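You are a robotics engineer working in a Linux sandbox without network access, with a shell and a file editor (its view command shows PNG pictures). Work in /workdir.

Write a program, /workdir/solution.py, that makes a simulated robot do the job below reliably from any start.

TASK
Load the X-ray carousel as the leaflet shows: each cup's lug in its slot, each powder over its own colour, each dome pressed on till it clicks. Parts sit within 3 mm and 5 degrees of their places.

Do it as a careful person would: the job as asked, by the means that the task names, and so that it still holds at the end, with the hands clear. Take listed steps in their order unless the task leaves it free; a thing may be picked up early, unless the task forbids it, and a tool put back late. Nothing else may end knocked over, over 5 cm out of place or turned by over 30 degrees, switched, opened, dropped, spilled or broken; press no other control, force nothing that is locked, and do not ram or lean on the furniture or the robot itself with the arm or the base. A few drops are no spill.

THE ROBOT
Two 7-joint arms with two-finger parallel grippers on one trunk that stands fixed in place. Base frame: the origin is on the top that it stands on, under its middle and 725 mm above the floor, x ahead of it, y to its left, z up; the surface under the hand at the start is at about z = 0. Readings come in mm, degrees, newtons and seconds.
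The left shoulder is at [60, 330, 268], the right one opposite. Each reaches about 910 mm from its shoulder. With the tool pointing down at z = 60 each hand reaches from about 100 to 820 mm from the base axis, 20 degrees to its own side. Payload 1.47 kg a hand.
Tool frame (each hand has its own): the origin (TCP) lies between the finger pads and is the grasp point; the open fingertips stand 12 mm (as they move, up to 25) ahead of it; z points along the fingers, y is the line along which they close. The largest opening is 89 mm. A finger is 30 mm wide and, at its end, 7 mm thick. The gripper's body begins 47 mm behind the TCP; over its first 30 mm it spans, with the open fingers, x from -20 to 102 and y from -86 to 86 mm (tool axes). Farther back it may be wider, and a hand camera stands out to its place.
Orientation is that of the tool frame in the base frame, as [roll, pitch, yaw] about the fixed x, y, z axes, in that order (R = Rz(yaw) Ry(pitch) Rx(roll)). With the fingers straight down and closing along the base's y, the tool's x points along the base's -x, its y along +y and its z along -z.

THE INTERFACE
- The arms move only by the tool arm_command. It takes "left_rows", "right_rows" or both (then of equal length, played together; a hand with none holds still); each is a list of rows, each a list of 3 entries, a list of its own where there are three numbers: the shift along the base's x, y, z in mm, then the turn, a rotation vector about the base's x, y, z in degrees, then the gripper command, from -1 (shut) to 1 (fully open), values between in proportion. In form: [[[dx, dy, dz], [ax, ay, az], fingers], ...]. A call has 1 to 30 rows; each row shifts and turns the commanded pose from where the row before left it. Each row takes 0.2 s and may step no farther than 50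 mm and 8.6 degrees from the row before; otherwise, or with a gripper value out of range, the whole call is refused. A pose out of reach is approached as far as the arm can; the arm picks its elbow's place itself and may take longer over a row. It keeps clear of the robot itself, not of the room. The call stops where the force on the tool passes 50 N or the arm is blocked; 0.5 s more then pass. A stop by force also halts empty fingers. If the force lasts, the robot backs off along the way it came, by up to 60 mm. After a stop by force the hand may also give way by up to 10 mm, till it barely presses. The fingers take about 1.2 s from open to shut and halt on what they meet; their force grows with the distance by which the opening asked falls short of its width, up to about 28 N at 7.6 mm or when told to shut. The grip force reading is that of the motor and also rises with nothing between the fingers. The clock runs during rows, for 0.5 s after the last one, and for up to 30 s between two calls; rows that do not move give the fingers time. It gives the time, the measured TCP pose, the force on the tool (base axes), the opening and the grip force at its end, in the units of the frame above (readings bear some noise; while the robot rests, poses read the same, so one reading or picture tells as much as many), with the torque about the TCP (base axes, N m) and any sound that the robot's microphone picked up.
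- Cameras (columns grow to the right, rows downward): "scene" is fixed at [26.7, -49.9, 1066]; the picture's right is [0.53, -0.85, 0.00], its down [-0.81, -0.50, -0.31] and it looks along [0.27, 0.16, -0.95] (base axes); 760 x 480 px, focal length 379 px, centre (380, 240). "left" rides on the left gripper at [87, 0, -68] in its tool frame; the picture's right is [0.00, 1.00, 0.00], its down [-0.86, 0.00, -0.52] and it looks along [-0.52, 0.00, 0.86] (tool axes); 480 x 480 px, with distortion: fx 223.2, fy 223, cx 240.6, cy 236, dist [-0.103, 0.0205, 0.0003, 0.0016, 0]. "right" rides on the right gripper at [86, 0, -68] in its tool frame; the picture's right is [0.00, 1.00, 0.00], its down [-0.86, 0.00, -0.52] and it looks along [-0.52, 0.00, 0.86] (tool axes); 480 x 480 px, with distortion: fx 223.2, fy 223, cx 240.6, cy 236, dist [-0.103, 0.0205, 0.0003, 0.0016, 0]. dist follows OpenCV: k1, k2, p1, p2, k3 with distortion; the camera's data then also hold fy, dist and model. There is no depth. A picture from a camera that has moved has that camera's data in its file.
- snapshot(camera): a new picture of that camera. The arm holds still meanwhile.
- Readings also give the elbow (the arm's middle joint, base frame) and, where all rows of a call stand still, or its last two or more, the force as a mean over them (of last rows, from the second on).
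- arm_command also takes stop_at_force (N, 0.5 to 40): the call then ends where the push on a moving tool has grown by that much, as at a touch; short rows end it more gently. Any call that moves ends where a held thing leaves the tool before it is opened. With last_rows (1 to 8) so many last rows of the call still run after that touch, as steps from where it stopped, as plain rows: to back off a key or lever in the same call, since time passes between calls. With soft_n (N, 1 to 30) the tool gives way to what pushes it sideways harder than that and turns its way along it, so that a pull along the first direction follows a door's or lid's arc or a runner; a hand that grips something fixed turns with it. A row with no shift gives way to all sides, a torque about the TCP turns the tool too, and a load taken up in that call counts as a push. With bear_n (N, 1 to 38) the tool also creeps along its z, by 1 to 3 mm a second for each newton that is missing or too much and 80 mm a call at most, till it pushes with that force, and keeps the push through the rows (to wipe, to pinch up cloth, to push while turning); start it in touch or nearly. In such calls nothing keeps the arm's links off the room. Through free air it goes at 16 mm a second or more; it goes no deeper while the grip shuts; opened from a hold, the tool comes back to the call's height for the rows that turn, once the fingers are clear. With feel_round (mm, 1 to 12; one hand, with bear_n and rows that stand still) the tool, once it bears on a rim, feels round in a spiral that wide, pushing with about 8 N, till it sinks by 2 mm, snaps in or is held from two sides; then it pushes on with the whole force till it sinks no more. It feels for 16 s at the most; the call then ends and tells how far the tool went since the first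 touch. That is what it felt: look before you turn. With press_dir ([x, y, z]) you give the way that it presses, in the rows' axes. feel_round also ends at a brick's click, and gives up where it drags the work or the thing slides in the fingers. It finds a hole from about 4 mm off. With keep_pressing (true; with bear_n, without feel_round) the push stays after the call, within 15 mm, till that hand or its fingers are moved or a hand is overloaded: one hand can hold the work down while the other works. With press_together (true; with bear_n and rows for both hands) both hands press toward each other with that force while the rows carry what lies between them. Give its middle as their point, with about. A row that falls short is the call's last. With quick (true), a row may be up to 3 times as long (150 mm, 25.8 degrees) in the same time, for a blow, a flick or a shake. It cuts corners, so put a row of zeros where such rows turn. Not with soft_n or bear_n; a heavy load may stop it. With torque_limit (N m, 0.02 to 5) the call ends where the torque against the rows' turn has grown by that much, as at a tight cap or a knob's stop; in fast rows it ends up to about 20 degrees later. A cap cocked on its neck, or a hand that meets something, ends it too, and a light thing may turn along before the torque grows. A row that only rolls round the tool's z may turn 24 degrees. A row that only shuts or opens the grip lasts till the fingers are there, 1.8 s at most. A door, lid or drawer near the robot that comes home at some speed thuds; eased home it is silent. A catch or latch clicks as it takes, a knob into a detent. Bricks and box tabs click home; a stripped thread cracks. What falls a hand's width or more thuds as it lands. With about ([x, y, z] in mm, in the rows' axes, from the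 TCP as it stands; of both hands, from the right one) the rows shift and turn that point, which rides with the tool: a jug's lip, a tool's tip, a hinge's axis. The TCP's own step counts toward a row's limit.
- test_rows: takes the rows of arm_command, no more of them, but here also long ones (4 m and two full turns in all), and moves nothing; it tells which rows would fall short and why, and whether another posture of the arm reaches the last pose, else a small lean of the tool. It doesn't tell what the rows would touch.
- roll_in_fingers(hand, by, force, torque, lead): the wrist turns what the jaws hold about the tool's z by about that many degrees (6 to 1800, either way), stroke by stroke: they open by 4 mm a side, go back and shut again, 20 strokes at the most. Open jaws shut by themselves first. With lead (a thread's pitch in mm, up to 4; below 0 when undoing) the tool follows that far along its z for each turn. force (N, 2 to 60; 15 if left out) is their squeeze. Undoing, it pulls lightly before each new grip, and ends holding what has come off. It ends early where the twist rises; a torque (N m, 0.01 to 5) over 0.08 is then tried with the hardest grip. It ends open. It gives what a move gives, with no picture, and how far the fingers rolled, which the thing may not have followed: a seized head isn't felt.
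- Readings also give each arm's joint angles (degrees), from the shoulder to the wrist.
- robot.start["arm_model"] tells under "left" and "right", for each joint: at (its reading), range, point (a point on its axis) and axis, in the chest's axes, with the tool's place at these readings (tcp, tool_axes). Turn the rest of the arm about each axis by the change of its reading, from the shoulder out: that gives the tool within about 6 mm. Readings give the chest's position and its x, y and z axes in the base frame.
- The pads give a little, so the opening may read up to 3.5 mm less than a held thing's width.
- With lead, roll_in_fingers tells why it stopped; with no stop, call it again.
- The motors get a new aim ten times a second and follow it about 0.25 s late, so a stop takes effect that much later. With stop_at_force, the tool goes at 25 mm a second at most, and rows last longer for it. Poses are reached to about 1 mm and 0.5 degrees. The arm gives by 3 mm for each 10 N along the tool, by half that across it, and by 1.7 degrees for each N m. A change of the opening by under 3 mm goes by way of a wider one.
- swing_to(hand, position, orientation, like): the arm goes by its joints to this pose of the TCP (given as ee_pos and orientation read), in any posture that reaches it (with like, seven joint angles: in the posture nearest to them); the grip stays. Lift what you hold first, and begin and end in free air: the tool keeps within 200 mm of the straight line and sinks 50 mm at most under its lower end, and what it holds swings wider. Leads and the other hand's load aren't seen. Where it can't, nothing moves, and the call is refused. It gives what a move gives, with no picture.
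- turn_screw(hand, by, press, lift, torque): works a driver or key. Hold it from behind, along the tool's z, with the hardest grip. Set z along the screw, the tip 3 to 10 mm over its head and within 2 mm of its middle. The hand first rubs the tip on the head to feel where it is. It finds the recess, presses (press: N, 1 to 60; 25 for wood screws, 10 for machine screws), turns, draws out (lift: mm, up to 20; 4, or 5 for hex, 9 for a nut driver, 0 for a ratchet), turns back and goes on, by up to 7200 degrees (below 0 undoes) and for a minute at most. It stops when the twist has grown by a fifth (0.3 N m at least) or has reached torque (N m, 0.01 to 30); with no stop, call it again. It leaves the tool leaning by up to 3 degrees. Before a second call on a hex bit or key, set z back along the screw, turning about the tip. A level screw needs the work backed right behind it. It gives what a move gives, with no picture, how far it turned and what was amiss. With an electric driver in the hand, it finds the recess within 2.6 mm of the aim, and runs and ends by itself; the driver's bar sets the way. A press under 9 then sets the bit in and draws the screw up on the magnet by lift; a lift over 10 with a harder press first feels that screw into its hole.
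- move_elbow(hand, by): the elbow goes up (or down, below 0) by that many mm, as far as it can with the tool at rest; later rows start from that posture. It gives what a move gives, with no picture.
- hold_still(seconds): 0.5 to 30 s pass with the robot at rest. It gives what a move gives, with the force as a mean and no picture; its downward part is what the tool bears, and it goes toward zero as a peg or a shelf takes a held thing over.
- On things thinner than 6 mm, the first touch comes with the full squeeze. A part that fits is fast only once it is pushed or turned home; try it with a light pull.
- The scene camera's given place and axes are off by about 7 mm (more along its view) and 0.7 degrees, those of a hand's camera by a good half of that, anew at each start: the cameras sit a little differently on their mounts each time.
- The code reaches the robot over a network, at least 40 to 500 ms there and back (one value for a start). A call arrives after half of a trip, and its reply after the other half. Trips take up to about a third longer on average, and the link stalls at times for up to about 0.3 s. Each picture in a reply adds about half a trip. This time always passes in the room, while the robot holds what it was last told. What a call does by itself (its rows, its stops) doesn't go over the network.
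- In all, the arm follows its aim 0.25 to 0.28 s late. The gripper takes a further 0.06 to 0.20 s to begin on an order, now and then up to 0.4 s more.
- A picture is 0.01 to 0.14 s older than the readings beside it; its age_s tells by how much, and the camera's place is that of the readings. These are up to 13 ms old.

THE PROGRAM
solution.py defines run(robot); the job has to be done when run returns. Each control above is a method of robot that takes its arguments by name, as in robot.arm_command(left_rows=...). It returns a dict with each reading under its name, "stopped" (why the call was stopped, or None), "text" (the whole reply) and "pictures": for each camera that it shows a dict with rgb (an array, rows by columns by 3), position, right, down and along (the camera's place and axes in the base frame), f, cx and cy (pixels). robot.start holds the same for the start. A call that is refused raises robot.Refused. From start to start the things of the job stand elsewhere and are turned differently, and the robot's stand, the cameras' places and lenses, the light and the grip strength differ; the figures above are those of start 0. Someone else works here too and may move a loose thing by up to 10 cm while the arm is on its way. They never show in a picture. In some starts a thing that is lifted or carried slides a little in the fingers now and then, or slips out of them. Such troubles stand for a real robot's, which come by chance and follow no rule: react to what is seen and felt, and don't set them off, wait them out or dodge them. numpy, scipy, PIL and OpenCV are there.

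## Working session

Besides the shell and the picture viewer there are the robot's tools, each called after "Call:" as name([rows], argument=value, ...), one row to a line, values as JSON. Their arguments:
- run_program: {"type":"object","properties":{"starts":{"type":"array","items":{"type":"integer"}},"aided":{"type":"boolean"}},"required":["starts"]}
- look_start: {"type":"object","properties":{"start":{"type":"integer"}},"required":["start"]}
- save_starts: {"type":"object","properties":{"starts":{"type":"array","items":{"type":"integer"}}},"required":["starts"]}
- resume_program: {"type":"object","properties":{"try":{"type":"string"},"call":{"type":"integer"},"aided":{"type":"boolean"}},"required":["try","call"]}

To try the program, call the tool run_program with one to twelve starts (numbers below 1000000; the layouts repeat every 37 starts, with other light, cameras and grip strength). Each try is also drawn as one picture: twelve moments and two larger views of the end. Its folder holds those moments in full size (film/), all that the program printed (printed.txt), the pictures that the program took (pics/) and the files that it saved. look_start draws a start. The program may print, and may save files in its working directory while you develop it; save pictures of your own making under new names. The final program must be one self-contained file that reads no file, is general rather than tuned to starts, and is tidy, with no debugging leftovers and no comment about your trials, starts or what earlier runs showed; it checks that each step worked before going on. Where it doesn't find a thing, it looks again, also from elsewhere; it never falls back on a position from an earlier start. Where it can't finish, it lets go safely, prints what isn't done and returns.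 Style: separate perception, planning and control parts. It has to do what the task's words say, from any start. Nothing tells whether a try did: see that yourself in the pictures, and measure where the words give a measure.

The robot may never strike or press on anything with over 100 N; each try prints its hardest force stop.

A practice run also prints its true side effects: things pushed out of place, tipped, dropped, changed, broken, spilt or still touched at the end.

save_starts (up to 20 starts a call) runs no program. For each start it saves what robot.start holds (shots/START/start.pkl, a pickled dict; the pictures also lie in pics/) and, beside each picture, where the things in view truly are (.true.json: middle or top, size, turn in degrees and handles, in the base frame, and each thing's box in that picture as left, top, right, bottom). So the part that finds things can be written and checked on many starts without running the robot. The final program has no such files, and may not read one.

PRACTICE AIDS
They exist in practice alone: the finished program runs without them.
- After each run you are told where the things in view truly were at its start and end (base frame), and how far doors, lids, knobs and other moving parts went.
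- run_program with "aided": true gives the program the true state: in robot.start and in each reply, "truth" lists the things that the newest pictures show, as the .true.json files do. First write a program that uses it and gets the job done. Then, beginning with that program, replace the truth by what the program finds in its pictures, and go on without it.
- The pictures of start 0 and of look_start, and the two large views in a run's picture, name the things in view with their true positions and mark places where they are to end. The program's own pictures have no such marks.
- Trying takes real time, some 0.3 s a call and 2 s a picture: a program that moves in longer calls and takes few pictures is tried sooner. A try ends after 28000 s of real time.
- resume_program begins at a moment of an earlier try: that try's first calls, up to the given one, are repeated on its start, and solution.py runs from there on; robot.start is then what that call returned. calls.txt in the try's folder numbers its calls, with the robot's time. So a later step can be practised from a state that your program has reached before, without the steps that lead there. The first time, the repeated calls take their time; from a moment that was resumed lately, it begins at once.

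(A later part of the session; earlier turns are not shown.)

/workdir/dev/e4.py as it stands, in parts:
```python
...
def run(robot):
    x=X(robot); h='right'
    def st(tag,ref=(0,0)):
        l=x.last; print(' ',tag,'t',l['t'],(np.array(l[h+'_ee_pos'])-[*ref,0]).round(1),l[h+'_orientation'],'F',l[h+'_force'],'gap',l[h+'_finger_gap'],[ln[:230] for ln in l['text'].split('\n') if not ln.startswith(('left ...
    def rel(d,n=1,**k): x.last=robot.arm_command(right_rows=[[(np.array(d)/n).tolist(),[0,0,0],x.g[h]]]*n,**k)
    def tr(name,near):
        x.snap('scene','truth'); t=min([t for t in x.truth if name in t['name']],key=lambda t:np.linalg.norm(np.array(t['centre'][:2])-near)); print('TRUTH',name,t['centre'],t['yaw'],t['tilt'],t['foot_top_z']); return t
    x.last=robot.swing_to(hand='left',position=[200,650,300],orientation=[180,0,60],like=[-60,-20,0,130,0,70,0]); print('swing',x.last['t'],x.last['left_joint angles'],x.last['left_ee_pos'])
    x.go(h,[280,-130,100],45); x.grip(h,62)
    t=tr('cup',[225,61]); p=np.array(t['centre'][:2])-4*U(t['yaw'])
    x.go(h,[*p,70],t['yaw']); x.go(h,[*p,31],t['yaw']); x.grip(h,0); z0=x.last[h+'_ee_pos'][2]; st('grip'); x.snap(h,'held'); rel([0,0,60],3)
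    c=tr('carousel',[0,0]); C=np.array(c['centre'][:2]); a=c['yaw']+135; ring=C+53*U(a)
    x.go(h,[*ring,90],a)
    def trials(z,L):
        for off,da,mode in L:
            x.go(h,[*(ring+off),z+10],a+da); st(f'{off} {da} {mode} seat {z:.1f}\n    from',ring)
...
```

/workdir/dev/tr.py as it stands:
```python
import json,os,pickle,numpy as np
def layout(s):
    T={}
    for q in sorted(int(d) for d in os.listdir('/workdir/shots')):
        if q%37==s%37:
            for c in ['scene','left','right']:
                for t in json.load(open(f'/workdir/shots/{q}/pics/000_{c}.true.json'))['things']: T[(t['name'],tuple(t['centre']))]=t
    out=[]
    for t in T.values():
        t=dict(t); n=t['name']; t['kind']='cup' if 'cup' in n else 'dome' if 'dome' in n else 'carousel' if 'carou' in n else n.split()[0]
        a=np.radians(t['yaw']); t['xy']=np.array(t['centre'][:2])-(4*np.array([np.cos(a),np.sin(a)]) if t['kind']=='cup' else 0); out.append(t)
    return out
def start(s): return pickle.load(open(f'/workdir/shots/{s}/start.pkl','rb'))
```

```bash
mkdir -p /workdir/src && cd /workdir/src && cat > 1_geometry.py <<'EOF'
"""Load the X-ray carousel in the leaflet's order: four cups, four powders, four domes.

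The file has five parts: geometry (sizes and frames), perception (pictures to poses),
planning (poses to grasps and paths), control (paths to robot calls) and the job.
Lengths are in mm, angles in degrees and forces in newtons.
"""
from dataclasses import dataclass, field
from typing import NamedTuple

import cv2
import numpy as np
from scipy.ndimage import gaussian_filter1d, maximum_filter
from scipy.spatial.transform import Rotation

# ======================================================================================
# Geometry
# ======================================================================================


class Shape(NamedTuple):
    """One kind of part. Its frame lies in the middle of its foot; a cup's lug is on +x."""
    name: str
    radius: float
    height: float
    wall: float     # height of the straight wall by which it is gripped
    seat: float     # height of its foot over the bench when it is in place
    depth: float    # how far it slides into or over its mate
    free: float     # height over its foot that the fingertips must leave free


CUP = Shape("cup", radius=22, height=22, wall=16, seat=12, depth=6, free=7.8)
POWDER = Shape("powder", radius=15, height=14, wall=13, seat=29, depth=5, free=6.6)
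DOME = Shape("dome", radius=22, height=25, wall=10, seat=28, depth=6, free=2.2)
STACK = (CUP, POWDER, DOME)

LUG_END, LUG_HALF_WIDTH, LUG_TOP = 30.0, 3.0, 6.0
PLATE_RADIUS, PLATE_TOP, KNOB_RADIUS, KNOB_TOP = 88.0, 12.0, 11.0, 38.0
RING_CIRCLE, RING_INNER, RING_OUTER, RING_TOP = 53.0, 23.0, 29.0, 18.0
STATIONS = {"red": 0.0, "blue": 90.0, "yellow": 180.0, "green": 270.0}
LEAFLET_HALF_WIDTH, LEAFLET_LENGTH, LEAFLET_SLOPE = 210.0, 298.0, 62.0

HANDS = ("left", "right")
OTHER = {"left": "right", "right": "left"}
SHOULDER = {"left": np.array([60.0, 330.0, 268.0]), "right": np.array([60.0, -330.0, 268.0])}
UPPER_ARM, FOREARM, WRIST_OFFSET, WRIST_BACK = 298.0, 351.0, 76.0, 247.0
MAST = np.array([[0.0, 0.0, 115.0], [-200.0, 0.0, 850.0]])
MAST_PLATE = np.array([[-108.0, -30.0, 95.0], [82.0, 30.0, 120.0]])
MAST_FOOT_RADIUS, MAST_FOOT_TOP, FLANGE_RADIUS, FLANGE_TOP = 47.0, 95.0, 64.0, 12.0
FULL_GAP, FINGER_HALF_WIDTH = 89.0, 15.0
UP = np.array([0.0, 0.0, 1.0])


class Setback(Exception):
    """A step did not work; the job takes stock and tries again."""


def wrap(angle):
    return (angle + 180.0) % 360.0 - 180.0


def length(vectors):
    return np.linalg.norm(vectors, axis=-1)


def unit(vectors):
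    return vectors / np.maximum(length(vectors), 1e-9)[..., None]


def heading(vectors):
    return np.degrees(np.arctan2(vectors[..., 1], vectors[..., 0]))


def direction(angles):
    radians = np.radians(angles)
    return np.stack([np.cos(radians), np.sin(radians), np.zeros_like(radians)], -1)


def frame(position=(0, 0, 0), turn=(0, 0, 0)):
    """Poses (4 x 4) from positions and rotation vectors; both may be arrays."""
    position, turn = np.broadcast_arrays(np.asarray(position, float), np.asarray(turn, float))
    pose = np.tile(np.eye(4), position.shape[:-1] + (1, 1))
    matrices = Rotation.from_rotvec(np.radians(turn.reshape(-1, 3))).as_matrix()
    pose[..., :3, :3] = matrices.reshape(turn.shape[:-1] + (3, 3))
    pose[..., :3, 3] = position
    return pose


def upright(position=(0, 0, 0), yaw=0.0):
    return frame(position, np.multiply.outer(yaw, UP))


def origin(pose):
    return pose[..., :3, 3]


def yaw_of(pose):
    return heading(pose[..., :3, 0])


def tilt_of(pose):
    return np.degrees(np.arccos(np.clip(pose[..., 2, 2], -1, 1)))


def turn_between(start, end):
    return Rotation.from_matrix(end[:3, :3] @ start[:3, :3].T).as_rotvec(degrees=True)


def apply(pose, points):
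    """Points (n x 3) carried by one pose or by an array of poses."""
    return points @ np.swapaxes(pose[..., :3, :3], -1, -2) + pose[..., None, :3, 3]


def circle(radius, z, step=15.0):
    return radius * direction(np.arange(0.0, 360.0, step)) + z * UP


def cylinder(radius, foot, top):
    return np.vstack([circle(radius, foot), circle(radius, top)])


def lattice(*axes):
    return np.stack(np.meshgrid(*axes, indexing="ij"), -1).reshape(-1, len(axes)).astype(float)


def leaflet_point(across, up):
    """Points of the printed sheet. The leaflet's frame is mid foot edge, with y to the back."""
    slope = np.radians(LEAFLET_SLOPE)
    return np.stack(np.broadcast_arrays(across, up * np.cos(slope), up * np.sin(slope)), -1)


def station_frame(colour, z=0.0):
    """A station in the carousel's frame; its x runs out through the slot."""
    return upright(yaw=STATIONS[colour]) @ frame([RING_CIRCLE, 0, z])


def fingertip(gap):
    """How far the fingertips stand ahead of the TCP at this opening."""
    return np.interp(gap, [0, 30, 44, 60, 75, FULL_GAP], [24.8, 24.7, 23.5, 21.1, 17.3, 12.3])


@dataclass(eq=False)
class Part:
    """A loose part as it was last seen."""
    shape: Shape
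    pose: np.ndarray
    colour: str = ""
    lug_seen: bool = False
    score: float = 0.0
    failures: int = 0

    def __str__(self):
        return f"{self.colour} {self.shape.name}".strip()


@dataclass
class World:
    """All that is known about the bench."""
    leaflet: np.ndarray = None
    carousel: np.ndarray = None
    parts: list = field(default_factory=list)
    loaded: dict = field(default_factory=lambda: dict.fromkeys(STATIONS, 0))

    def seat(self, colour, shape):
        return self.carousel @ station_frame(colour, shape.seat)

    def stack_top(self, colour):
        return max([RING_TOP] + [shape.seat + shape.height for shape in STACK[:self.loaded[colour]]])

    def stations_for(self, part):
        """The stations that take this part next."""
        return [colour for colour, count in self.loaded.items()
                if count == STACK.index(part.shape) and part.colour in ("", colour)]


EOF
cat > 2_view.py <<'EOF'
# ======================================================================================
# Perception
# ======================================================================================

GREY = np.array([0.3, 0.45, 0.25])
HUES = {"red": 3.0, "yellow": 46.0, "green": 135.0, "blue": 217.0}
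CHROMA = {"red": np.array([1.0, -0.5, -0.5]), "yellow": np.array([0.5, 0.5, -1.0]),
          "green": np.array([-0.7, 1.0, -0.3]), "blue": np.array([-1.0, 0.0, 1.0])}


def read(image, pixels):
    """Interpolated values of an image at pixel places; zero outside it."""
    flat = np.clip(pixels, -9, 9999).astype(np.float32).reshape(-1, pixels.shape[-2], 2)
    return cv2.remap(image, flat, None, cv2.INTER_LINEAR).reshape(pixels.shape[:-1] + image.shape[2:])


class View:
    """A white-balanced picture, its camera's pose, and the pixels known to be hidden."""

    def __init__(self, picture, pose):
        self.pose = pose
        self.focal = np.array([picture["f"], picture.get("fy", picture["f"])])
        self.centre = np.array([picture["cx"], picture["cy"]])
        self.distortion = np.asarray(picture.get("dist", np.zeros(5)), float)
        rgb = picture["rgb"].astype(np.float32)
        some = rgb[::4, ::4].reshape(-1, 3) + 1
        some = some[some.sum(1) >= np.median(some.sum(1))]
        cast = np.median(some / some.mean(1, keepdims=True), 0)
        self.rgb = rgb / np.clip(cast, 0.75, 1.3)
        self.grey = (self.rgb @ GREY).astype(np.float32)
        self.clear = np.ones(self.grey.shape, np.float32)

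    def pixels(self, points):
        """Pixel places of points that are given in the camera's frame."""
        k1, k2, p1, p2, k3 = self.distortion
        depth = np.maximum(points[..., 2], 0.15 * length(points))
        x, y = points[..., 0] / depth, points[..., 1] / depth
        r2 = x * x + y * y
        gain = 1 + r2 * (k1 + r2 * (k2 + r2 * k3)) + 99 * (points[..., 2] <= 0)
        return self.centre + self.focal * np.stack(
            [x * gain + 2 * p1 * x * y + p2 * (r2 + 2 * x * x),
             y * gain + 2 * p2 * x * y + p1 * (r2 + 2 * y * y)], -1)

    def project(self, points):
        return self.pixels((points - origin(self.pose)) @ self.pose[:3, :3])

    def on_plane(self, pixels, z):
        """Where the rays of these pixels meet the level plane at height z."""
        flat = ((np.reshape(pixels, (-1, 1, 2)) - self.centre) / self.focal).astype(float)
        flat = cv2.undistortPoints(flat, np.eye(3), self.distortion)[:, 0]
        rays = np.c_[flat, np.ones(len(flat))] @ self.pose[:3, :3].T
        eye = origin(self.pose)
        return eye + rays * ((z - eye[2]) / np.minimum(rays[:, 2:], -0.01))

    def scale(self, points):
        """Pixels to the mm at these points."""
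        return self.focal[0] / length(points - origin(self.pose))

    def shows(self, points):
        return read(self.clear, self.project(points)) > 0.99

    def hide(self, points):
        """Mark the outline of a convex body as hidden."""
        ahead = points[(points - origin(self.pose)) @ self.pose[:3, 2] > 1]
        if len(ahead) > 2:
            corners = np.clip(self.project(ahead), -9999, 9999).round().astype(np.int32)
            cv2.fillConvexPoly(self.clear, cv2.convexHull(corners), 0)

    def hide_rod(self, start, end, radius):
        ball = radius * unit(lattice(*[[-1, -0.4, 0.4, 1]] * 3))
        knots = np.linspace(start, end, 5)
        for one, other in zip(knots, knots[1:]):
            self.hide(np.vstack([one + ball, other + ball]))

    def colour_map(self, colour):
        """How surely (0 to 1) each pixel has this colour."""
        hue, saturation, value = cv2.split(cv2.cvtColor(self.rgb, cv2.COLOR_RGB2HSV))
        vivid = np.clip((saturation * value / (value + 15) - 0.15) / 0.12, 0, 1)
        return (vivid * np.clip((26 - np.abs(wrap(hue - HUES[colour]))) / 8, 0, 1)).astype(np.float32)

    def edge_field(self):
        """Edge directions as doubled angles (two channels), of length 1 where an edge is sure."""
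        smooth = cv2.GaussianBlur(np.log(self.grey + 25), (0, 0), 0.7)
        gx, gy = (cv2.Sobel(smooth, cv2.CV_32F, dx, 1 - dx) / 8 for dx in (1, 0))
        power = gx * gx + gy * gy
        noise = 6 * float(np.median(power)) + 0.008 ** 2
        return np.dstack([gx * gx - gy * gy, 2 * gx * gy]) * (self.clear / (power + noise))[..., None]


def camera_pose(picture):
    pose = frame(picture["position"])
    axes = np.array([picture["right"], picture["down"], picture["along"]]).T
    pose[:3, :3] = Rotation.from_matrix(axes).as_matrix()
    return pose


def hide_gripper(view, tool, gap, margin):
    """Mask the hand that carries the camera."""
    tip, half = fingertip(gap), FINGER_HALF_WIDTH + margin
    for side in (-1, 1):
        inner = gap / 2 - margin / 2
        view.hide(apply(tool, np.vstack([
            lattice([-half, half], [side * inner, side * (gap / 2 + 7 + margin)], [tip + margin]),
            lattice([-half, half], [side * inner, side * (gap / 2 + 16 + margin)], [tip - 44])])))
        view.hide(apply(tool, np.vstack([
            lattice([-half, half], [side * inner, side * (gap / 2 + 26 + margin)], [tip - 42 + margin]),
            lattice([-half, half], [side * (gap / 2 + 4), side * (gap / 2 + 50)], [-66])])))
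    view.hide(apply(tool, lattice([10, 37 + margin], np.linspace(-90, 90, 13), [-50 + margin, -80])))


def hide_stand(view):
    """Mask the mast and the arms' columns."""
    view.hide(cylinder(MAST_FOOT_RADIUS + 4, 0, MAST_FOOT_TOP))
    view.hide(lattice(*(MAST_PLATE + [[-4], [4]]).T))
    view.hide_rod(*MAST, 22)
    for shoulder in SHOULDER.values():
        foot = shoulder * [1, 1, 0]
        view.hide(foot + cylinder(FLANGE_RADIUS + 3, 0, FLANGE_TOP))
        view.hide(foot + lattice([-105, 0], [-30, 30], [0, 60]))
        view.hide_rod(foot + 50 * UP, shoulder, 52)


def hide_arm(view, hand, elbow, tool):
    wrist, palm, camera = apply(tool, np.array([[0, 0, -WRIST_BACK], [0, 0, -45], [92, 0, -78]]))
    view.hide_rod(SHOULDER[hand], elbow, 85)
    view.hide_rod(elbow, wrist, 80)
    view.hide_rod(wrist, palm, 68)
    view.hide_rod(palm, camera, 26)


def hide_leaflet(view, leaflet):
    across, up = lattice(np.linspace(-1, 1, 9) * (LEAFLET_HALF_WIDTH + 10),
                         np.linspace(-8, LEAFLET_LENGTH + 10, 7)).T
    view.hide(apply(leaflet, leaflet_point(across, up) - [0, 6, 0]))


def hide_part(view, shape, pose, margin):
    view.hide(apply(pose, cylinder(shape.radius + margin, -margin, shape.height)))
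    if shape is CUP:
        half = LUG_HALF_WIDTH + margin
        view.hide(apply(pose, lattice([0, LUG_END + margin], [-half, half], [-margin, LUG_TOP])))


# ---- Outlines of the things, and fitting them to the edges in a picture -----------------

class Edges(NamedTuple):
    """Points on edges. Across a signed edge, rgb @ channel grows in the direction outward."""
    points: np.ndarray
    tangents: np.ndarray
    outward: np.ndarray
    channel: np.ndarray
    signed: np.ndarray


def edge(points, tangents, outward, channel=None):
    """An edge from its points; without a channel it may be light to dark or dark to light."""
    columns = np.broadcast_arrays(points, tangents, outward, GREY if channel is None else channel)
    return Edges(*columns, np.full(len(points), channel is not None))


def join(edges):
    return Edges(*map(np.concatenate, zip(*edges)))


def rim(eye, radius, z, facing=(-1, 1), channel=None, angles=None, centre=np.zeros(3)):
    """The stretch of a level circle whose outer side faces the eye by a cosine in this range."""
    outward = direction(np.arange(0, 360, 10.0) if angles is None else angles)
    points = centre + radius * outward + z * UP
    cosine = (unit(eye - points) * outward).sum(1)
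    keep = (cosine >= facing[0]) & (cosine <= facing[1])
    return edge(points[keep], np.cross(UP, outward[keep]), outward[keep], channel)


def lug_outline(eye):
    """The edges of the lug that part a face turned to the eye from one turned away."""
    low, high = np.array([[CUP.radius, -LUG_HALF_WIDTH, 0], [LUG_END, LUG_HALF_WIDTH, LUG_TOP]])
    middle, half, axes = (low + high) / 2, (high - low) / 2, np.eye(3)
    edges = []
    for along in range(3):
        for first, second in lattice([-1, 1], [-1, 1]):
            faces = first * axes[along - 1], second * axes[along - 2]
            centre = middle + half * sum(faces)
            if (faces[0] @ (eye - centre) > 0) != (faces[1] @ (eye - centre) > 0):
                points = centre + np.outer([-0.6, -0.2, 0.2, 0.6], half * axes[along])
                edges.append(edge(points[~behind_cup(points, eye)], axes[along], sum(faces), GREY))
    return join(edges)


def behind_cup(points, eye):
    """Whether the cup's body hides these points of its own frame from the eye."""
    rays = eye - points
    reach = (CUP.wall - points[..., 2]) / np.maximum(rays[..., 2], 1)
    nearest = -(points * rays)[..., :2].sum(-1) / np.maximum(length(rays[..., :2]) ** 2, 1)
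    passing = points + rays * np.clip(nearest, 0, reach)[..., None]
    return length(passing[..., :2]) < CUP.radius - 0.3


def glass_outline(eye):
    """The skyline of a dome's glass, which is half an ellipsoid."""
    centre, size = 10.0 * UP, np.array([20.0, 20.0, 14.6])
    sight = (eye - centre) / size
    distance, sight = length(sight), unit(sight)
    side = unit(np.cross(UP, sight + [1e-6, 0, 0]))
    around = circle(1, 0, 10.0)[:, :2] @ [side, np.cross(sight, side)]
    points = sight / distance + np.sqrt(1 - distance ** -2) * around
    keep = points[:, 2] > 0.15
    return edge(centre + size * points[keep], size * np.cross(sight, around[keep]), around[keep])


def part_outline(shape, eye, colour="", lug=False):
    """The edges of a part that show from the eye, all in the part's frame."""
    if shape is CUP:
        edges = [rim(eye, 22.0, 0.3, (0.15, 1)), rim(eye, 21.9, 16.0, (-0.35, 1)),
                 rim(eye, 18.0, 21.2, (-1, 0.15)), rim(eye, 16.2, 21.8, (-0.1, 1)),
                 rim(eye, 15.5, 17.0, (-1, -0.15))] + ([lug_outline(eye)] if lug else [])
    elif shape is POWDER:
        gain, loss = (CHROMA[colour], -CHROMA[colour]) if colour else (None, None)
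        edges = [rim(eye, 13.0, 14.0, channel=loss), rim(eye, 15.0, 12.0, (0.2, 1), gain),
                 rim(eye, 15.0, 5.0, (0.2, 1), loss), rim(eye, 14.9, 13.3, (-1, 0))]
    else:
        edges = [rim(eye, 21.8, 0.2, (0.05, 1), GREY), rim(eye, 21.7, 10.0, (-1, 0), GREY),
                 rim(eye, 20.0, 10.0, (0.1, 1), -GREY), glass_outline(eye)]
    return join(edges)


def carousel_outline(eye):
    edges = [rim(eye, PLATE_RADIUS, 10.3, (-1, 0), GREY, np.arange(0, 360, 5.0))]
    for colour, angle in STATIONS.items():
        ring = {"angles": angle + np.arange(20, 341, 8.0), "centre": RING_CIRCLE * direction(angle)}
        edges += [rim(eye, RING_OUTER, RING_TOP, (-1, 1), -CHROMA[colour], **ring),
                  rim(eye, RING_INNER, RING_TOP, (0, 1), CHROMA[colour], **ring)]
    return join(edges)


def eye_in(pose, view):
    return origin(np.linalg.inv(pose) @ view.pose)


def trace(view, edges, seen_as):
    """Pixel places and outward normals of edges whose frame has the pose seen_as in the camera."""
    pixels, along, out = (view.pixels(apply(seen_as, edges.points + 0.05 * step))
                          for step in (0, edges.tangents, edges.outward))
    normals = unit((along - pixels)[..., ::-1] * [1, -1])
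    return pixels, normals * np.where(((out - pixels) * normals).sum(-1) < 0, -1, 1)[..., None]


def doubled(normals):
    x, y = normals[..., 0], normals[..., 1]
    return np.stack([x * x - y * y, 2 * x * y], -1)


def outline_score(view, edge_field, edges, poses):
    """How well (up to 1) the picture's edges run along an outline at each of these poses."""
    pixels, normals = trace(view, edges, np.linalg.inv(view.pose) @ poses)
    return (read(edge_field, pixels) * doubled(normals)).sum(-1).mean(-1)


def match_edges(view, edges, seen_as, reach):
    """Search across each edge point for the picture's edge; gives points, pixels and normals."""
    pixels, normals = trace(view, edges, seen_as)
    steps = np.arange(-reach - 2, reach + 2.01, 0.25)
    lines = pixels[:, None] + normals[:, None] * steps[:, None]
    signal = (read(view.rgb, lines) * edges.channel[:, None]).sum(-1)
    slope = 4 * gaussian_filter1d(signal, 2.5, axis=1, order=1)[:, 7:-7]
    slope, steps = np.where(edges.signed[:, None], slope, np.abs(slope)), steps[8:-8]
    before, here, after = slope[:, :-2], slope[:, 1:-1], slope[:, 2:]
    peaks = here * ((here >= before) & (here > after) & (here > 1.0))
    best = np.arange(len(pixels)), (peaks * np.exp(-(steps / reach) ** 2)).argmax(1)
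    bend = np.minimum((before - 2 * here + after)[best], -1e-6)
    shift = steps[best[1]] + 0.125 * (before - after)[best] / bend
    shown = read(view.clear, lines[:, 8:-8]).min(1) > 0.99
    found = shown & (peaks[best] > 0)
    return edges.points[found], (pixels + normals * shift[:, None])[found], normals[found], shown.sum()


class Fit(NamedTuple):
    values: np.ndarray
    share: float    # of the outline in sight that lies on an edge, in the worst view
    count: int      # outline points that lie on an edge, in the worst view


def fit_outline(views, outline, seen_as, spread, reaches=(4, 3, 2, 2)):
    """Fit the values for which the poses seen_as(values), one a view, put an outline on its edges.

    The values start at zero, and spread tells how far from zero each may well be.
    """
    def errors(values):
        return [((view.pixels(apply(pose, points)) - pixels) * normals).sum(1)
                for view, pose, (points, pixels, normals, _) in zip(views, seen_as(values), matches)]

    values, prior = np.zeros(len(spread)), np.diag(np.asarray(spread, float) ** -2)
    for reach in reaches:
        matches = [match_edges(view, outline(origin(np.linalg.inv(pose))), pose, reach)
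                   for view, pose in zip(views, seen_as(values))]
        error = np.concatenate(errors(values))
        slopes = np.array([np.concatenate(errors(values + 0.01 * axis)) - error
                           for axis in np.eye(len(values))]) / 0.01
        step = np.zeros(len(values))
        for width in reach * np.array([1, 0.5, 0.25, 0.25]):
            weighted = slopes / (1 + ((error + step @ slopes) / width) ** 2)
            step = -np.linalg.solve(weighted @ slopes.T + prior, weighted @ error + prior @ values)
        values = values + step
    counts = np.array([(np.abs(error) < 0.9).sum() for error in errors(values)])
    return Fit(values, (counts / np.maximum([match[3] for match in matches], 1)).min(), counts.min())


def fit_pose(view, outline, pose, spread, reaches=(4, 3, 2, 2)):
    """Refine a pose; spread is given for shifts along and turns about its own axes, 0 for none."""
    free = np.flatnonzero(spread)

    def moved(values):
        return pose @ frame(*(values @ np.eye(6)[free]).reshape(2, 3))

    to_camera = np.linalg.inv(view.pose)
    fit = fit_outline([view], outline, lambda values: [to_camera @ moved(values)],
                      np.take(spread, free), reaches)
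    return moved(fit.values), fit


EOF
cat > 3_find.py <<'EOF'
# ---- The leaflet ------------------------------------------------------------------------

# The leaflet's drawings as ellipses: across, up, half width, half height, darkness.
LEAFLET_DRAWINGS = ((-135, 192, 61, 41, 1.0), (-1, 185, 54, 40, 0.45), (133, 184, 53, 38, 0.45),
                    (-135, 52, 51, 37, 0.4), (0, 68, 61, 41, 0.8), (133, 67, 52, 52, 0.8))


def leaflet_darkness(across, up):
    darkness = 0.35 * ((up > 270) & (across < 40))
    for centre, level, half_width, half_height, dark in LEAFLET_DRAWINGS:
        radius = np.hypot((across - centre) / half_width, (up - level) / half_height)
        darkness = darkness + dark * np.clip((1 - radius) / 0.2 + 0.5, 0, 1)
    return darkness


def leaflet_match(view, yaw, feet, step):
    """Correlation of the leaflet's print with a view, for a grid of foot points with rows across it."""
    dark = cv2.GaussianBlur(-np.log(view.grey + 15), (0, 0), 0.2 * step)
    layers = np.dstack([view.clear, view.clear * dark, view.clear * dark * dark])
    across = np.arange(-(204 // step), 204 // step + 1) * step
    rows = np.arange(10, 295, max(step, 15))
    plain, printed, squared = 0, 0, 0
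    for up in rows:
        seen = read(layers, view.project(feet + apply(upright(yaw=yaw), leaflet_point([0], up))))
        darkness = leaflet_darkness(across, up)[None]
        plain, printed, squared = (
            total + cv2.filter2D(seen.astype(float), -1, darkness ** power, borderType=cv2.BORDER_CONSTANT)
            for power, total in enumerate((plain, printed, squared)))
    count = plain[..., 0] + 1e-3
    covariance = printed[..., 1] - printed[..., 0] * plain[..., 1] / count
    print_spread = squared[..., 0] - printed[..., 0] ** 2 / count + 1
    view_spread = plain[..., 2] - plain[..., 1] ** 2 / count + 0.02 * count
    return covariance / np.sqrt(print_spread * np.abs(view_spread)), count / (len(rows) * len(across))


def find_leaflet(views):
    """The pose of the leaflet, which faces the robot, or None."""
    def search(centre, yaws, half_width, half_depth, step):
        best = (-1, None)
        across = np.arange(-half_width - 205, half_width + 205, step)
        grid = lattice(np.arange(-half_depth, half_depth, step), across, [0])[:, [1, 0, 2]]
        for yaw in yaws:
            feet = apply(upright(centre, yaw), grid).reshape(-1, len(across), 3)
            matches = (leaflet_match(view, yaw, feet, step) for view in views)
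            score = sum(correlation ** 3 * shown for correlation, shown in matches)
            score = score * (np.abs(across) <= half_width)
            if score.max() > best[0]:
                best = score.max(), upright(feet.reshape(-1, 3)[score.argmax()], yaw)
        return best

    _, pose = search([480, 0, 0], np.arange(-156, -23, 6), 520, 260, 13)
    score, pose = search(origin(pose), yaw_of(pose) + np.arange(-5, 5.1, 1.25), 24, 24, 4)
    return pose if score > 0.15 else None


# ---- The carousel -----------------------------------------------------------------------

def spot_carousel(view):
    """A rough pose of the carousel from its four coloured rings, or None."""
    step = 2.5
    xs, ys = np.arange(-150, 850, step), np.arange(-800, 800, step)
    ground = lattice(xs, ys, [RING_TOP]).reshape(len(xs), len(ys), 3)
    pixels = view.project(ground)
    clear = read(view.clear, pixels)
    radius = length(lattice(*[np.arange(-17, 18) * step] * 2)).reshape(35, 35)
    band = (np.abs(radius - (RING_INNER + RING_OUTER) / 2) < 3).astype(np.float32)
    beside = (np.abs(radius - 39) < 3).astype(np.float32)
    kernel = band / band.sum() - beside / beside.sum()
    pad = int(RING_CIRCLE / step) + 2
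    rings = {colour: np.pad(np.sqrt(np.clip(cv2.filter2D(
        read(view.colour_map(colour), pixels) * clear, -1, kernel), 0, 1)), pad) for colour in STATIONS}
    best = (1.5, None)
    for yaw in np.arange(0, 360, 3.0):
        score = 0
        for colour, angle in STATIONS.items():
            i, j, _ = pad + np.round(RING_CIRCLE * direction(yaw + angle) / step).astype(int)
            score = score + rings[colour][i:i + len(xs), j:j + len(ys)]
        if score.max() > best[0]:
            best = score.max(), upright(ground.reshape(-1, 3)[score.argmax()] * [1, 1, 0], yaw)
    return best[1]


def hide_load(view, carousel, world):
    """Mask what stands over the carousel's rings."""
    view.hide(apply(carousel, cylinder(KNOB_RADIUS + 1, RING_TOP, KNOB_TOP)))
    for colour, count in world.loaded.items():
        for shape in STACK[:count]:
            body = cylinder(shape.radius, max(shape.seat, RING_TOP), shape.seat + shape.wall)
            crown = circle(0.8 * shape.radius, shape.seat + shape.height)
            view.hide(apply(carousel @ station_frame(colour), np.vstack([body, crown])))


def find_carousel(view, world, calibrated):
    """The carousel's pose in a view, or None. It is sought first where it was last seen."""
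    def refine(guess):
        clear = view.clear.copy()
        hide_load(view, guess, world)
        pose, fit = fit_pose(view, carousel_outline, guess, (5, 5, 0 if calibrated else 5, 0, 0, 5),
                             (6, 4, 3, 2, 2))
        view.clear = clear
        return upright(origin(pose) * [1, 1, 0], yaw_of(pose)) if fit.share > 0.6 and fit.count > 35 else None

    pose = None if world.carousel is None else refine(world.carousel)
    if pose is None and (guess := spot_carousel(view)) is not None:
        pose = refine(guess)
    return pose


def calibrate_camera(views, carousel, world):
    """The correction of a hand camera's mount under which all its views show one carousel.

    Gives that correction and the carousel's pose, or None where the views do not agree.
    """
    def unpack(values):
        return frame(values[:3], values[3:6]), carousel @ upright([*values[6:8], 0], values[8])

    def seen_as(values):
        correction, pose = unpack(values)
        return [np.linalg.inv(view.pose @ correction) @ pose for view in views]

    for view in views:
        hide_load(view, carousel, world)
    fit = fit_outline(views, carousel_outline, seen_as, (4, 4, 4, 0.5, 0.5, 0.5, 8, 8, 4),
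                      (9, 7, 5, 4, 3, 2, 2))
    return unpack(fit.values) if fit.share > 0.7 and fit.count > 40 else None


# ---- The parts --------------------------------------------------------------------------

def find_lug(view, pose):
    """The turn of a cup about its own axis that puts its x on the black lug, or None."""
    angles = np.arange(0, 360, 2.0)
    spots = apply(upright(yaw=angles), lattice([24.5, 26.5, 28.5], [-1.5, 1.5], [LUG_TOP - 1]))
    pixels = view.project(apply(pose, spots))
    shown = (read(view.clear, pixels) > 0.99) & ~behind_cup(spots, eye_in(pose, view))
    light = (read(view.grey, pixels) * (shown + 0.01)).sum(1) / (shown + 0.01).sum(1)
    beside = np.minimum(np.roll(light, 10), np.roll(light, -10))
    contrast = gaussian_filter1d((1 - light / (beside + 1)).clip(0) * (shown.sum(1) >= 2), 2, mode="wrap")
    return angles[contrast.argmax()] if contrast.max() > 0.3 else None


def scan_outline(view, edge_field, shape, z=0.0):
    """Foot points at height z where the outline of an upright part fits the picture."""
    tile, pad = 32, 80
    padded = cv2.copyMakeBorder(edge_field, *[pad, pad + tile] * 2, cv2.BORDER_CONSTANT)
    rows, columns = view.grey.shape
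    scores = np.zeros((rows + tile, columns + tile), np.float32)
    corners = lattice(range(0, columns, tile), range(0, rows, tile)).astype(int)
    for corner, point in zip(corners, view.on_plane(corners + tile // 2, z + shape.wall)):
        left, top = corner
        if length(point - [350, 0, 0]) > 1000 or view.scale(point) < 0.3 \
                or not view.clear[top:top + tile, left:left + tile].any():
            continue
        pose = frame(point - shape.wall * UP)
        pixels, normals = trace(view, part_outline(shape, eye_in(pose, view)), np.linalg.inv(view.pose) @ pose)
        starts = corner + pad + np.clip(np.round(pixels - corner - tile // 2), -pad, pad).astype(int)
        total = sum(padded[v:v + tile, u:u + tile] @ weight for (u, v), weight in zip(starts, doubled(normals)))
        scores[top:top + tile, left:left + tile] = total / len(starts)
    peaks = np.argwhere((scores > 0.25) & (scores == maximum_filter(scores, 7)))
    peaks = peaks[np.argsort(-scores[tuple(peaks.T)])[:40]]
    return view.on_plane(peaks[:, ::-1], z + shape.wall) - shape.wall * UP if len(peaks) else []


def tones(view, shape, pose):
    """What tells the parts apart: the colour on top, and the top's and the wall's lightness."""
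    def lightness(points):
        return np.median(read(view.grey, view.project(apply(pose, points))))

    top = np.vstack([circle(radius, shape.wall, 30.0) for radius in (4, 9)])
    rgb = np.median(read(view.rgb, view.project(apply(pose, top))), 0)
    hue, saturation, value = cv2.cvtColor(rgb[None, None], cv2.COLOR_RGB2HSV)[0, 0]
    colour = min(HUES, key=lambda name: abs(wrap(hue - HUES[name])))
    vivid = saturation * value / (value + 15) > 0.27 and abs(wrap(hue - HUES[colour])) < 25
    front = direction(heading(eye_in(pose, view)) + np.arange(-70, 71, 10.0))
    bench = lightness(circle(shape.radius + 14, shape.wall / 2)) + 1
    return colour if vivid else "", lightness(top) / bench, \
        lightness((shape.radius - 0.8) * front + 0.65 * shape.wall * UP) / bench


def identify(view, edge_field, shape, pose):
    """The part of this shape that stands about at this pose, measured closely, or None."""
    colour, top, wall = tones(view, shape, pose)
    if bool(colour) != (shape is POWDER) or (shape is CUP and min(top, wall) < 0.6) \
            or (shape is DOME and wall > 0.6):
        return None
    pose, fit = fit_pose(view, lambda eye: part_outline(shape, eye, colour), pose, (2, 2, 0, 0, 0, 0), (2, 1.5))
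    score = outline_score(view, edge_field, part_outline(shape, eye_in(pose, view)), pose)
    part = Part(shape, pose, colour, score=score)
    part.dbg = (round(float(top), 2), round(float(wall), 2), round(float(fit.share), 2))
    if shape is CUP:
        turn = find_lug(view, pose)
        part.lug_seen = turn is not None
        part.pose = pose @ upright(yaw=turn if part.lug_seen else heading(-eye_in(pose, view)))
    return part if score > 0.3 else None


def find_parts(view):
    """All parts that stand upright on the bench in the clear part of a view."""
    edge_field = view.edge_field()
    found = [identify(view, edge_field, shape, frame(point))
             for shape in STACK for point in scan_outline(view, edge_field, shape)]
    parts = []
    for part in sorted(filter(None, found), key=lambda part: -part.score):
        if all(length(origin(part.pose) - origin(other.pose)) > part.shape.radius + other.shape.radius - 6
               for other in parts):
            parts.append(part)
    return parts


EOF
cd ../dev; cat > ld.py <<'EOF'
import glob,sys,types,time,pickle
from tr import *
def _load():
    src=''.join(open(f).read() for f in sorted(glob.glob('/workdir/src/[1-8]_*.py')))
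    open('/workdir/dev/sol_built.py','w').write(src)
_load()
from sol_built import *
import sol_built as S
np.set_printoptions(suppress=True,precision=2,linewidth=200)
def tool_of(d,h):
    T=frame(d[h+'_ee_pos']); T[:3,:3]=Rotation.from_euler('xyz',d[h+'_orientation'],degrees=True).as_matrix(); return T
def start_views(d):
    out={}
    for c,p in d['pictures'].items():
        v=View(p,camera_pose(p)); hide_stand(v)
        for h in HANDS:
            if h==c: hide_gripper(v,tool_of(d,h),d[h+'_finger_gap'],5)
            else: hide_arm(v,h,np.array(d[h+'_elbow']),tool_of(d,h))
        out[c]=v
    return out
def true_leaflet(L):
    l=[t for t in L if t['kind']=='leaflet'][0]; return upright([*l['xy'],0],l['yaw'])@frame([0,-96,0])
def true_carousel(L):
    l=[t for t in L if t['kind']=='carousel'][0]; return upright([*l['xy'],0],l['yaw']+45)
def draw(v):
    im=v.rgb[:,:,::-1].clip(0,255).copy(); im[v.clear<.5]=im[v.clear<.5]*.7+[60,0,0]; return im.astype('uint8')
EOF
cat > t1.py <<'EOF'
from ld import *
for s in range(40):
    d=start(s); vs=start_views(d); L=layout(s); t0=time.time(); lf=find_leaflet(list(vs.values())); t1=time.time()
    e=np.linalg.inv(true_leaflet(L))@lf if lf is not None else np.eye(4)*99
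    o=f'{s} leaf {origin(e)[:2].round()} {yaw_of(e):.0f} {t1-t0:.1f}s |'
    for c,v in vs.items():
        hide_leaflet(v,true_leaflet(L)); p=find_carousel(v,World(),False)
        if p is None: o+=f' {c} -({int(v.shows(apply(true_carousel(L),circle(53,18))).mean()*100)}%)'
        else: e=np.linalg.inv(true_carousel(L))@p; o+=f' {c} {length(origin(e)):.0f},{yaw_of(e):.0f}'
    print(o,f'{time.time()-t1:.1f}s')
EOF
python3 t1.py
```

```text
0 leaf [-3.  1.] -1 3.4s | scene 8,0 right 4,-0 left 4,0 0.4s
1 leaf [0. 2.] 0 3.3s | scene 30,-0 right -(29%) left 5,-0 0.4s
2 leaf [ 1. -1.] -0 3.2s | scene 15,-1 right 5,-0 left 1,-0 0.4s
3 leaf [-0.  0.] -0 3.3s | scene 2,0 right 1,0 left 5,0 0.4s
4 leaf [-1. -2.] -1 3.3s | scene 11,-0 right 5,-0 left 4,-0 0.4s
5 leaf [ 5. -1.] -0 3.3s | scene 13,1 right 6,0 left 6,-0 0.4s
6 leaf [ 1. 10.] -2 3.3s | scene 8,-1 right 6,-1 left 5,-1 0.4s
7 leaf [-3. -4.] -1 3.4s | scene 6,0 right -(0%) left 5,0 0.5s
8 leaf [-3. -2.] -1 3.5s | scene 3,0 right 5,0 left 2,-1 0.4s
9 leaf [ 5. -4.] 0 3.3s | scene 12,2 right 9,-0 left 2,0 0.4s
10 leaf [ -4. -24.] -0 3.4s | scene 20,0 right 4,1 left 4,0 0.5s
11 leaf [-2. -1.] -1 3.6s | scene 7,-0 right -(0%) left -(0%) 0.4s
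12 leaf [ 2. -7.] -0 3.4s | scene 14,1 right 1,1 left 6,0 0.4s
13 leaf [-0. -2.] -0 3.4s | scene 16,-0 right 8,0 left -(20%) 0.4s
14 leaf [-2. -3.] 0 3.3s | scene 4,1 right 6,-0 left -(0%) 0.4s
15 leaf [2. 4.] -1 3.4s | scene 3,-0 right 4,0 left 3,0 0.4s
16 leaf [11.  1.] -2 3.4s | scene 18,-0 right 6,0 left 8,-0 0.4s
17 leaf [ 4. -1.] -0 3.5s | scene 12,-0 right 6,0 left 7,0 0.4s
18 leaf [9. 2.] 2 3.4s | scene 15,0 right 3,1 left 6,0 0.4s
19 leaf [ 3. -1.] 1 3.3s | scene 20,-1 right 3,-0 left 4,-1 0.4s
20 leaf [ 3. -3.] -0 3.2s | scene 9,-0 right -(0%) left -(0%) 0.4s
21 leaf [ 1. -4.] -0 3.2s | scene 38,-1 right 5,-0 left 5,-1 0.4s
22 leaf [-6. -4.] 0 3.2s | scene 6,1 right 3,0 left 4,0 0.4s
23 leaf [ 3. -5.] -1 3.2s | scene 11,1 right 7,0 left -(16%) 0.4s
24 leaf [10.  4.] -0 3.2s | scene 22,1 right 9,0 left 13,-1 0.4s
25 leaf [ 1. -1.] 1 3.2s | scene 12,0 right 0,0 left 7,-0 0.4s
26 leaf [ 0. -4.] -1 3.4s | scene 14,-1 right 2,-0 left 7,-0 0.4s
27 leaf [ 3. -0.] -2 3.4s | scene 5,-1 right 8,-1 left -(25%) 0.4s
28 leaf [ 2. -6.] 0 3.4s | scene 19,-0 right -(0%) left 7,1 0.4s
29 leaf [2. 0.] -1 3.4s | scene 10,0 right 2,0 left 3,0 0.4s
30 leaf [4. 1.] -0 3.3s | scene 18,-0 right 1,-1 left 7,-1 0.4s
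31 leaf [0. 1.] 0 3.2s | scene 4,-0 right 7,1 left 4,0 0.4s
32 leaf [ 3. -0.] 1 3.2s | scene 18,1 right 3,0 left 4,-0 0.4s
33 leaf [-2. -4.] -0 3.1s | scene 6,-1 right 6,0 left -(0%) 0.4s
34 leaf [4. 0.] -0 3.1s | scene 10,1 right 2,-0 left 3,-0 0.4s
35 leaf [-0.  2.] 0 3.1s | scene 15,-0 right -(16%) left 3,0 0.4s
36 leaf [-2.  2.] -1 3.1s | scene 9,-0 right 2,-0 left -(0%) 0.4s
37 leaf [-3. -3.] -1 3.1s | scene 7,-0 right 2,0 left 2,-1 0.4s
38 leaf [0. 2.] 0 3.2s | scene 5,-0 right 1,-0 left 7,0 0.4s
39 leaf [ 1. -1.] -0 3.2s | scene 24,-1 right 1,0 left 2,0 0.4s
```

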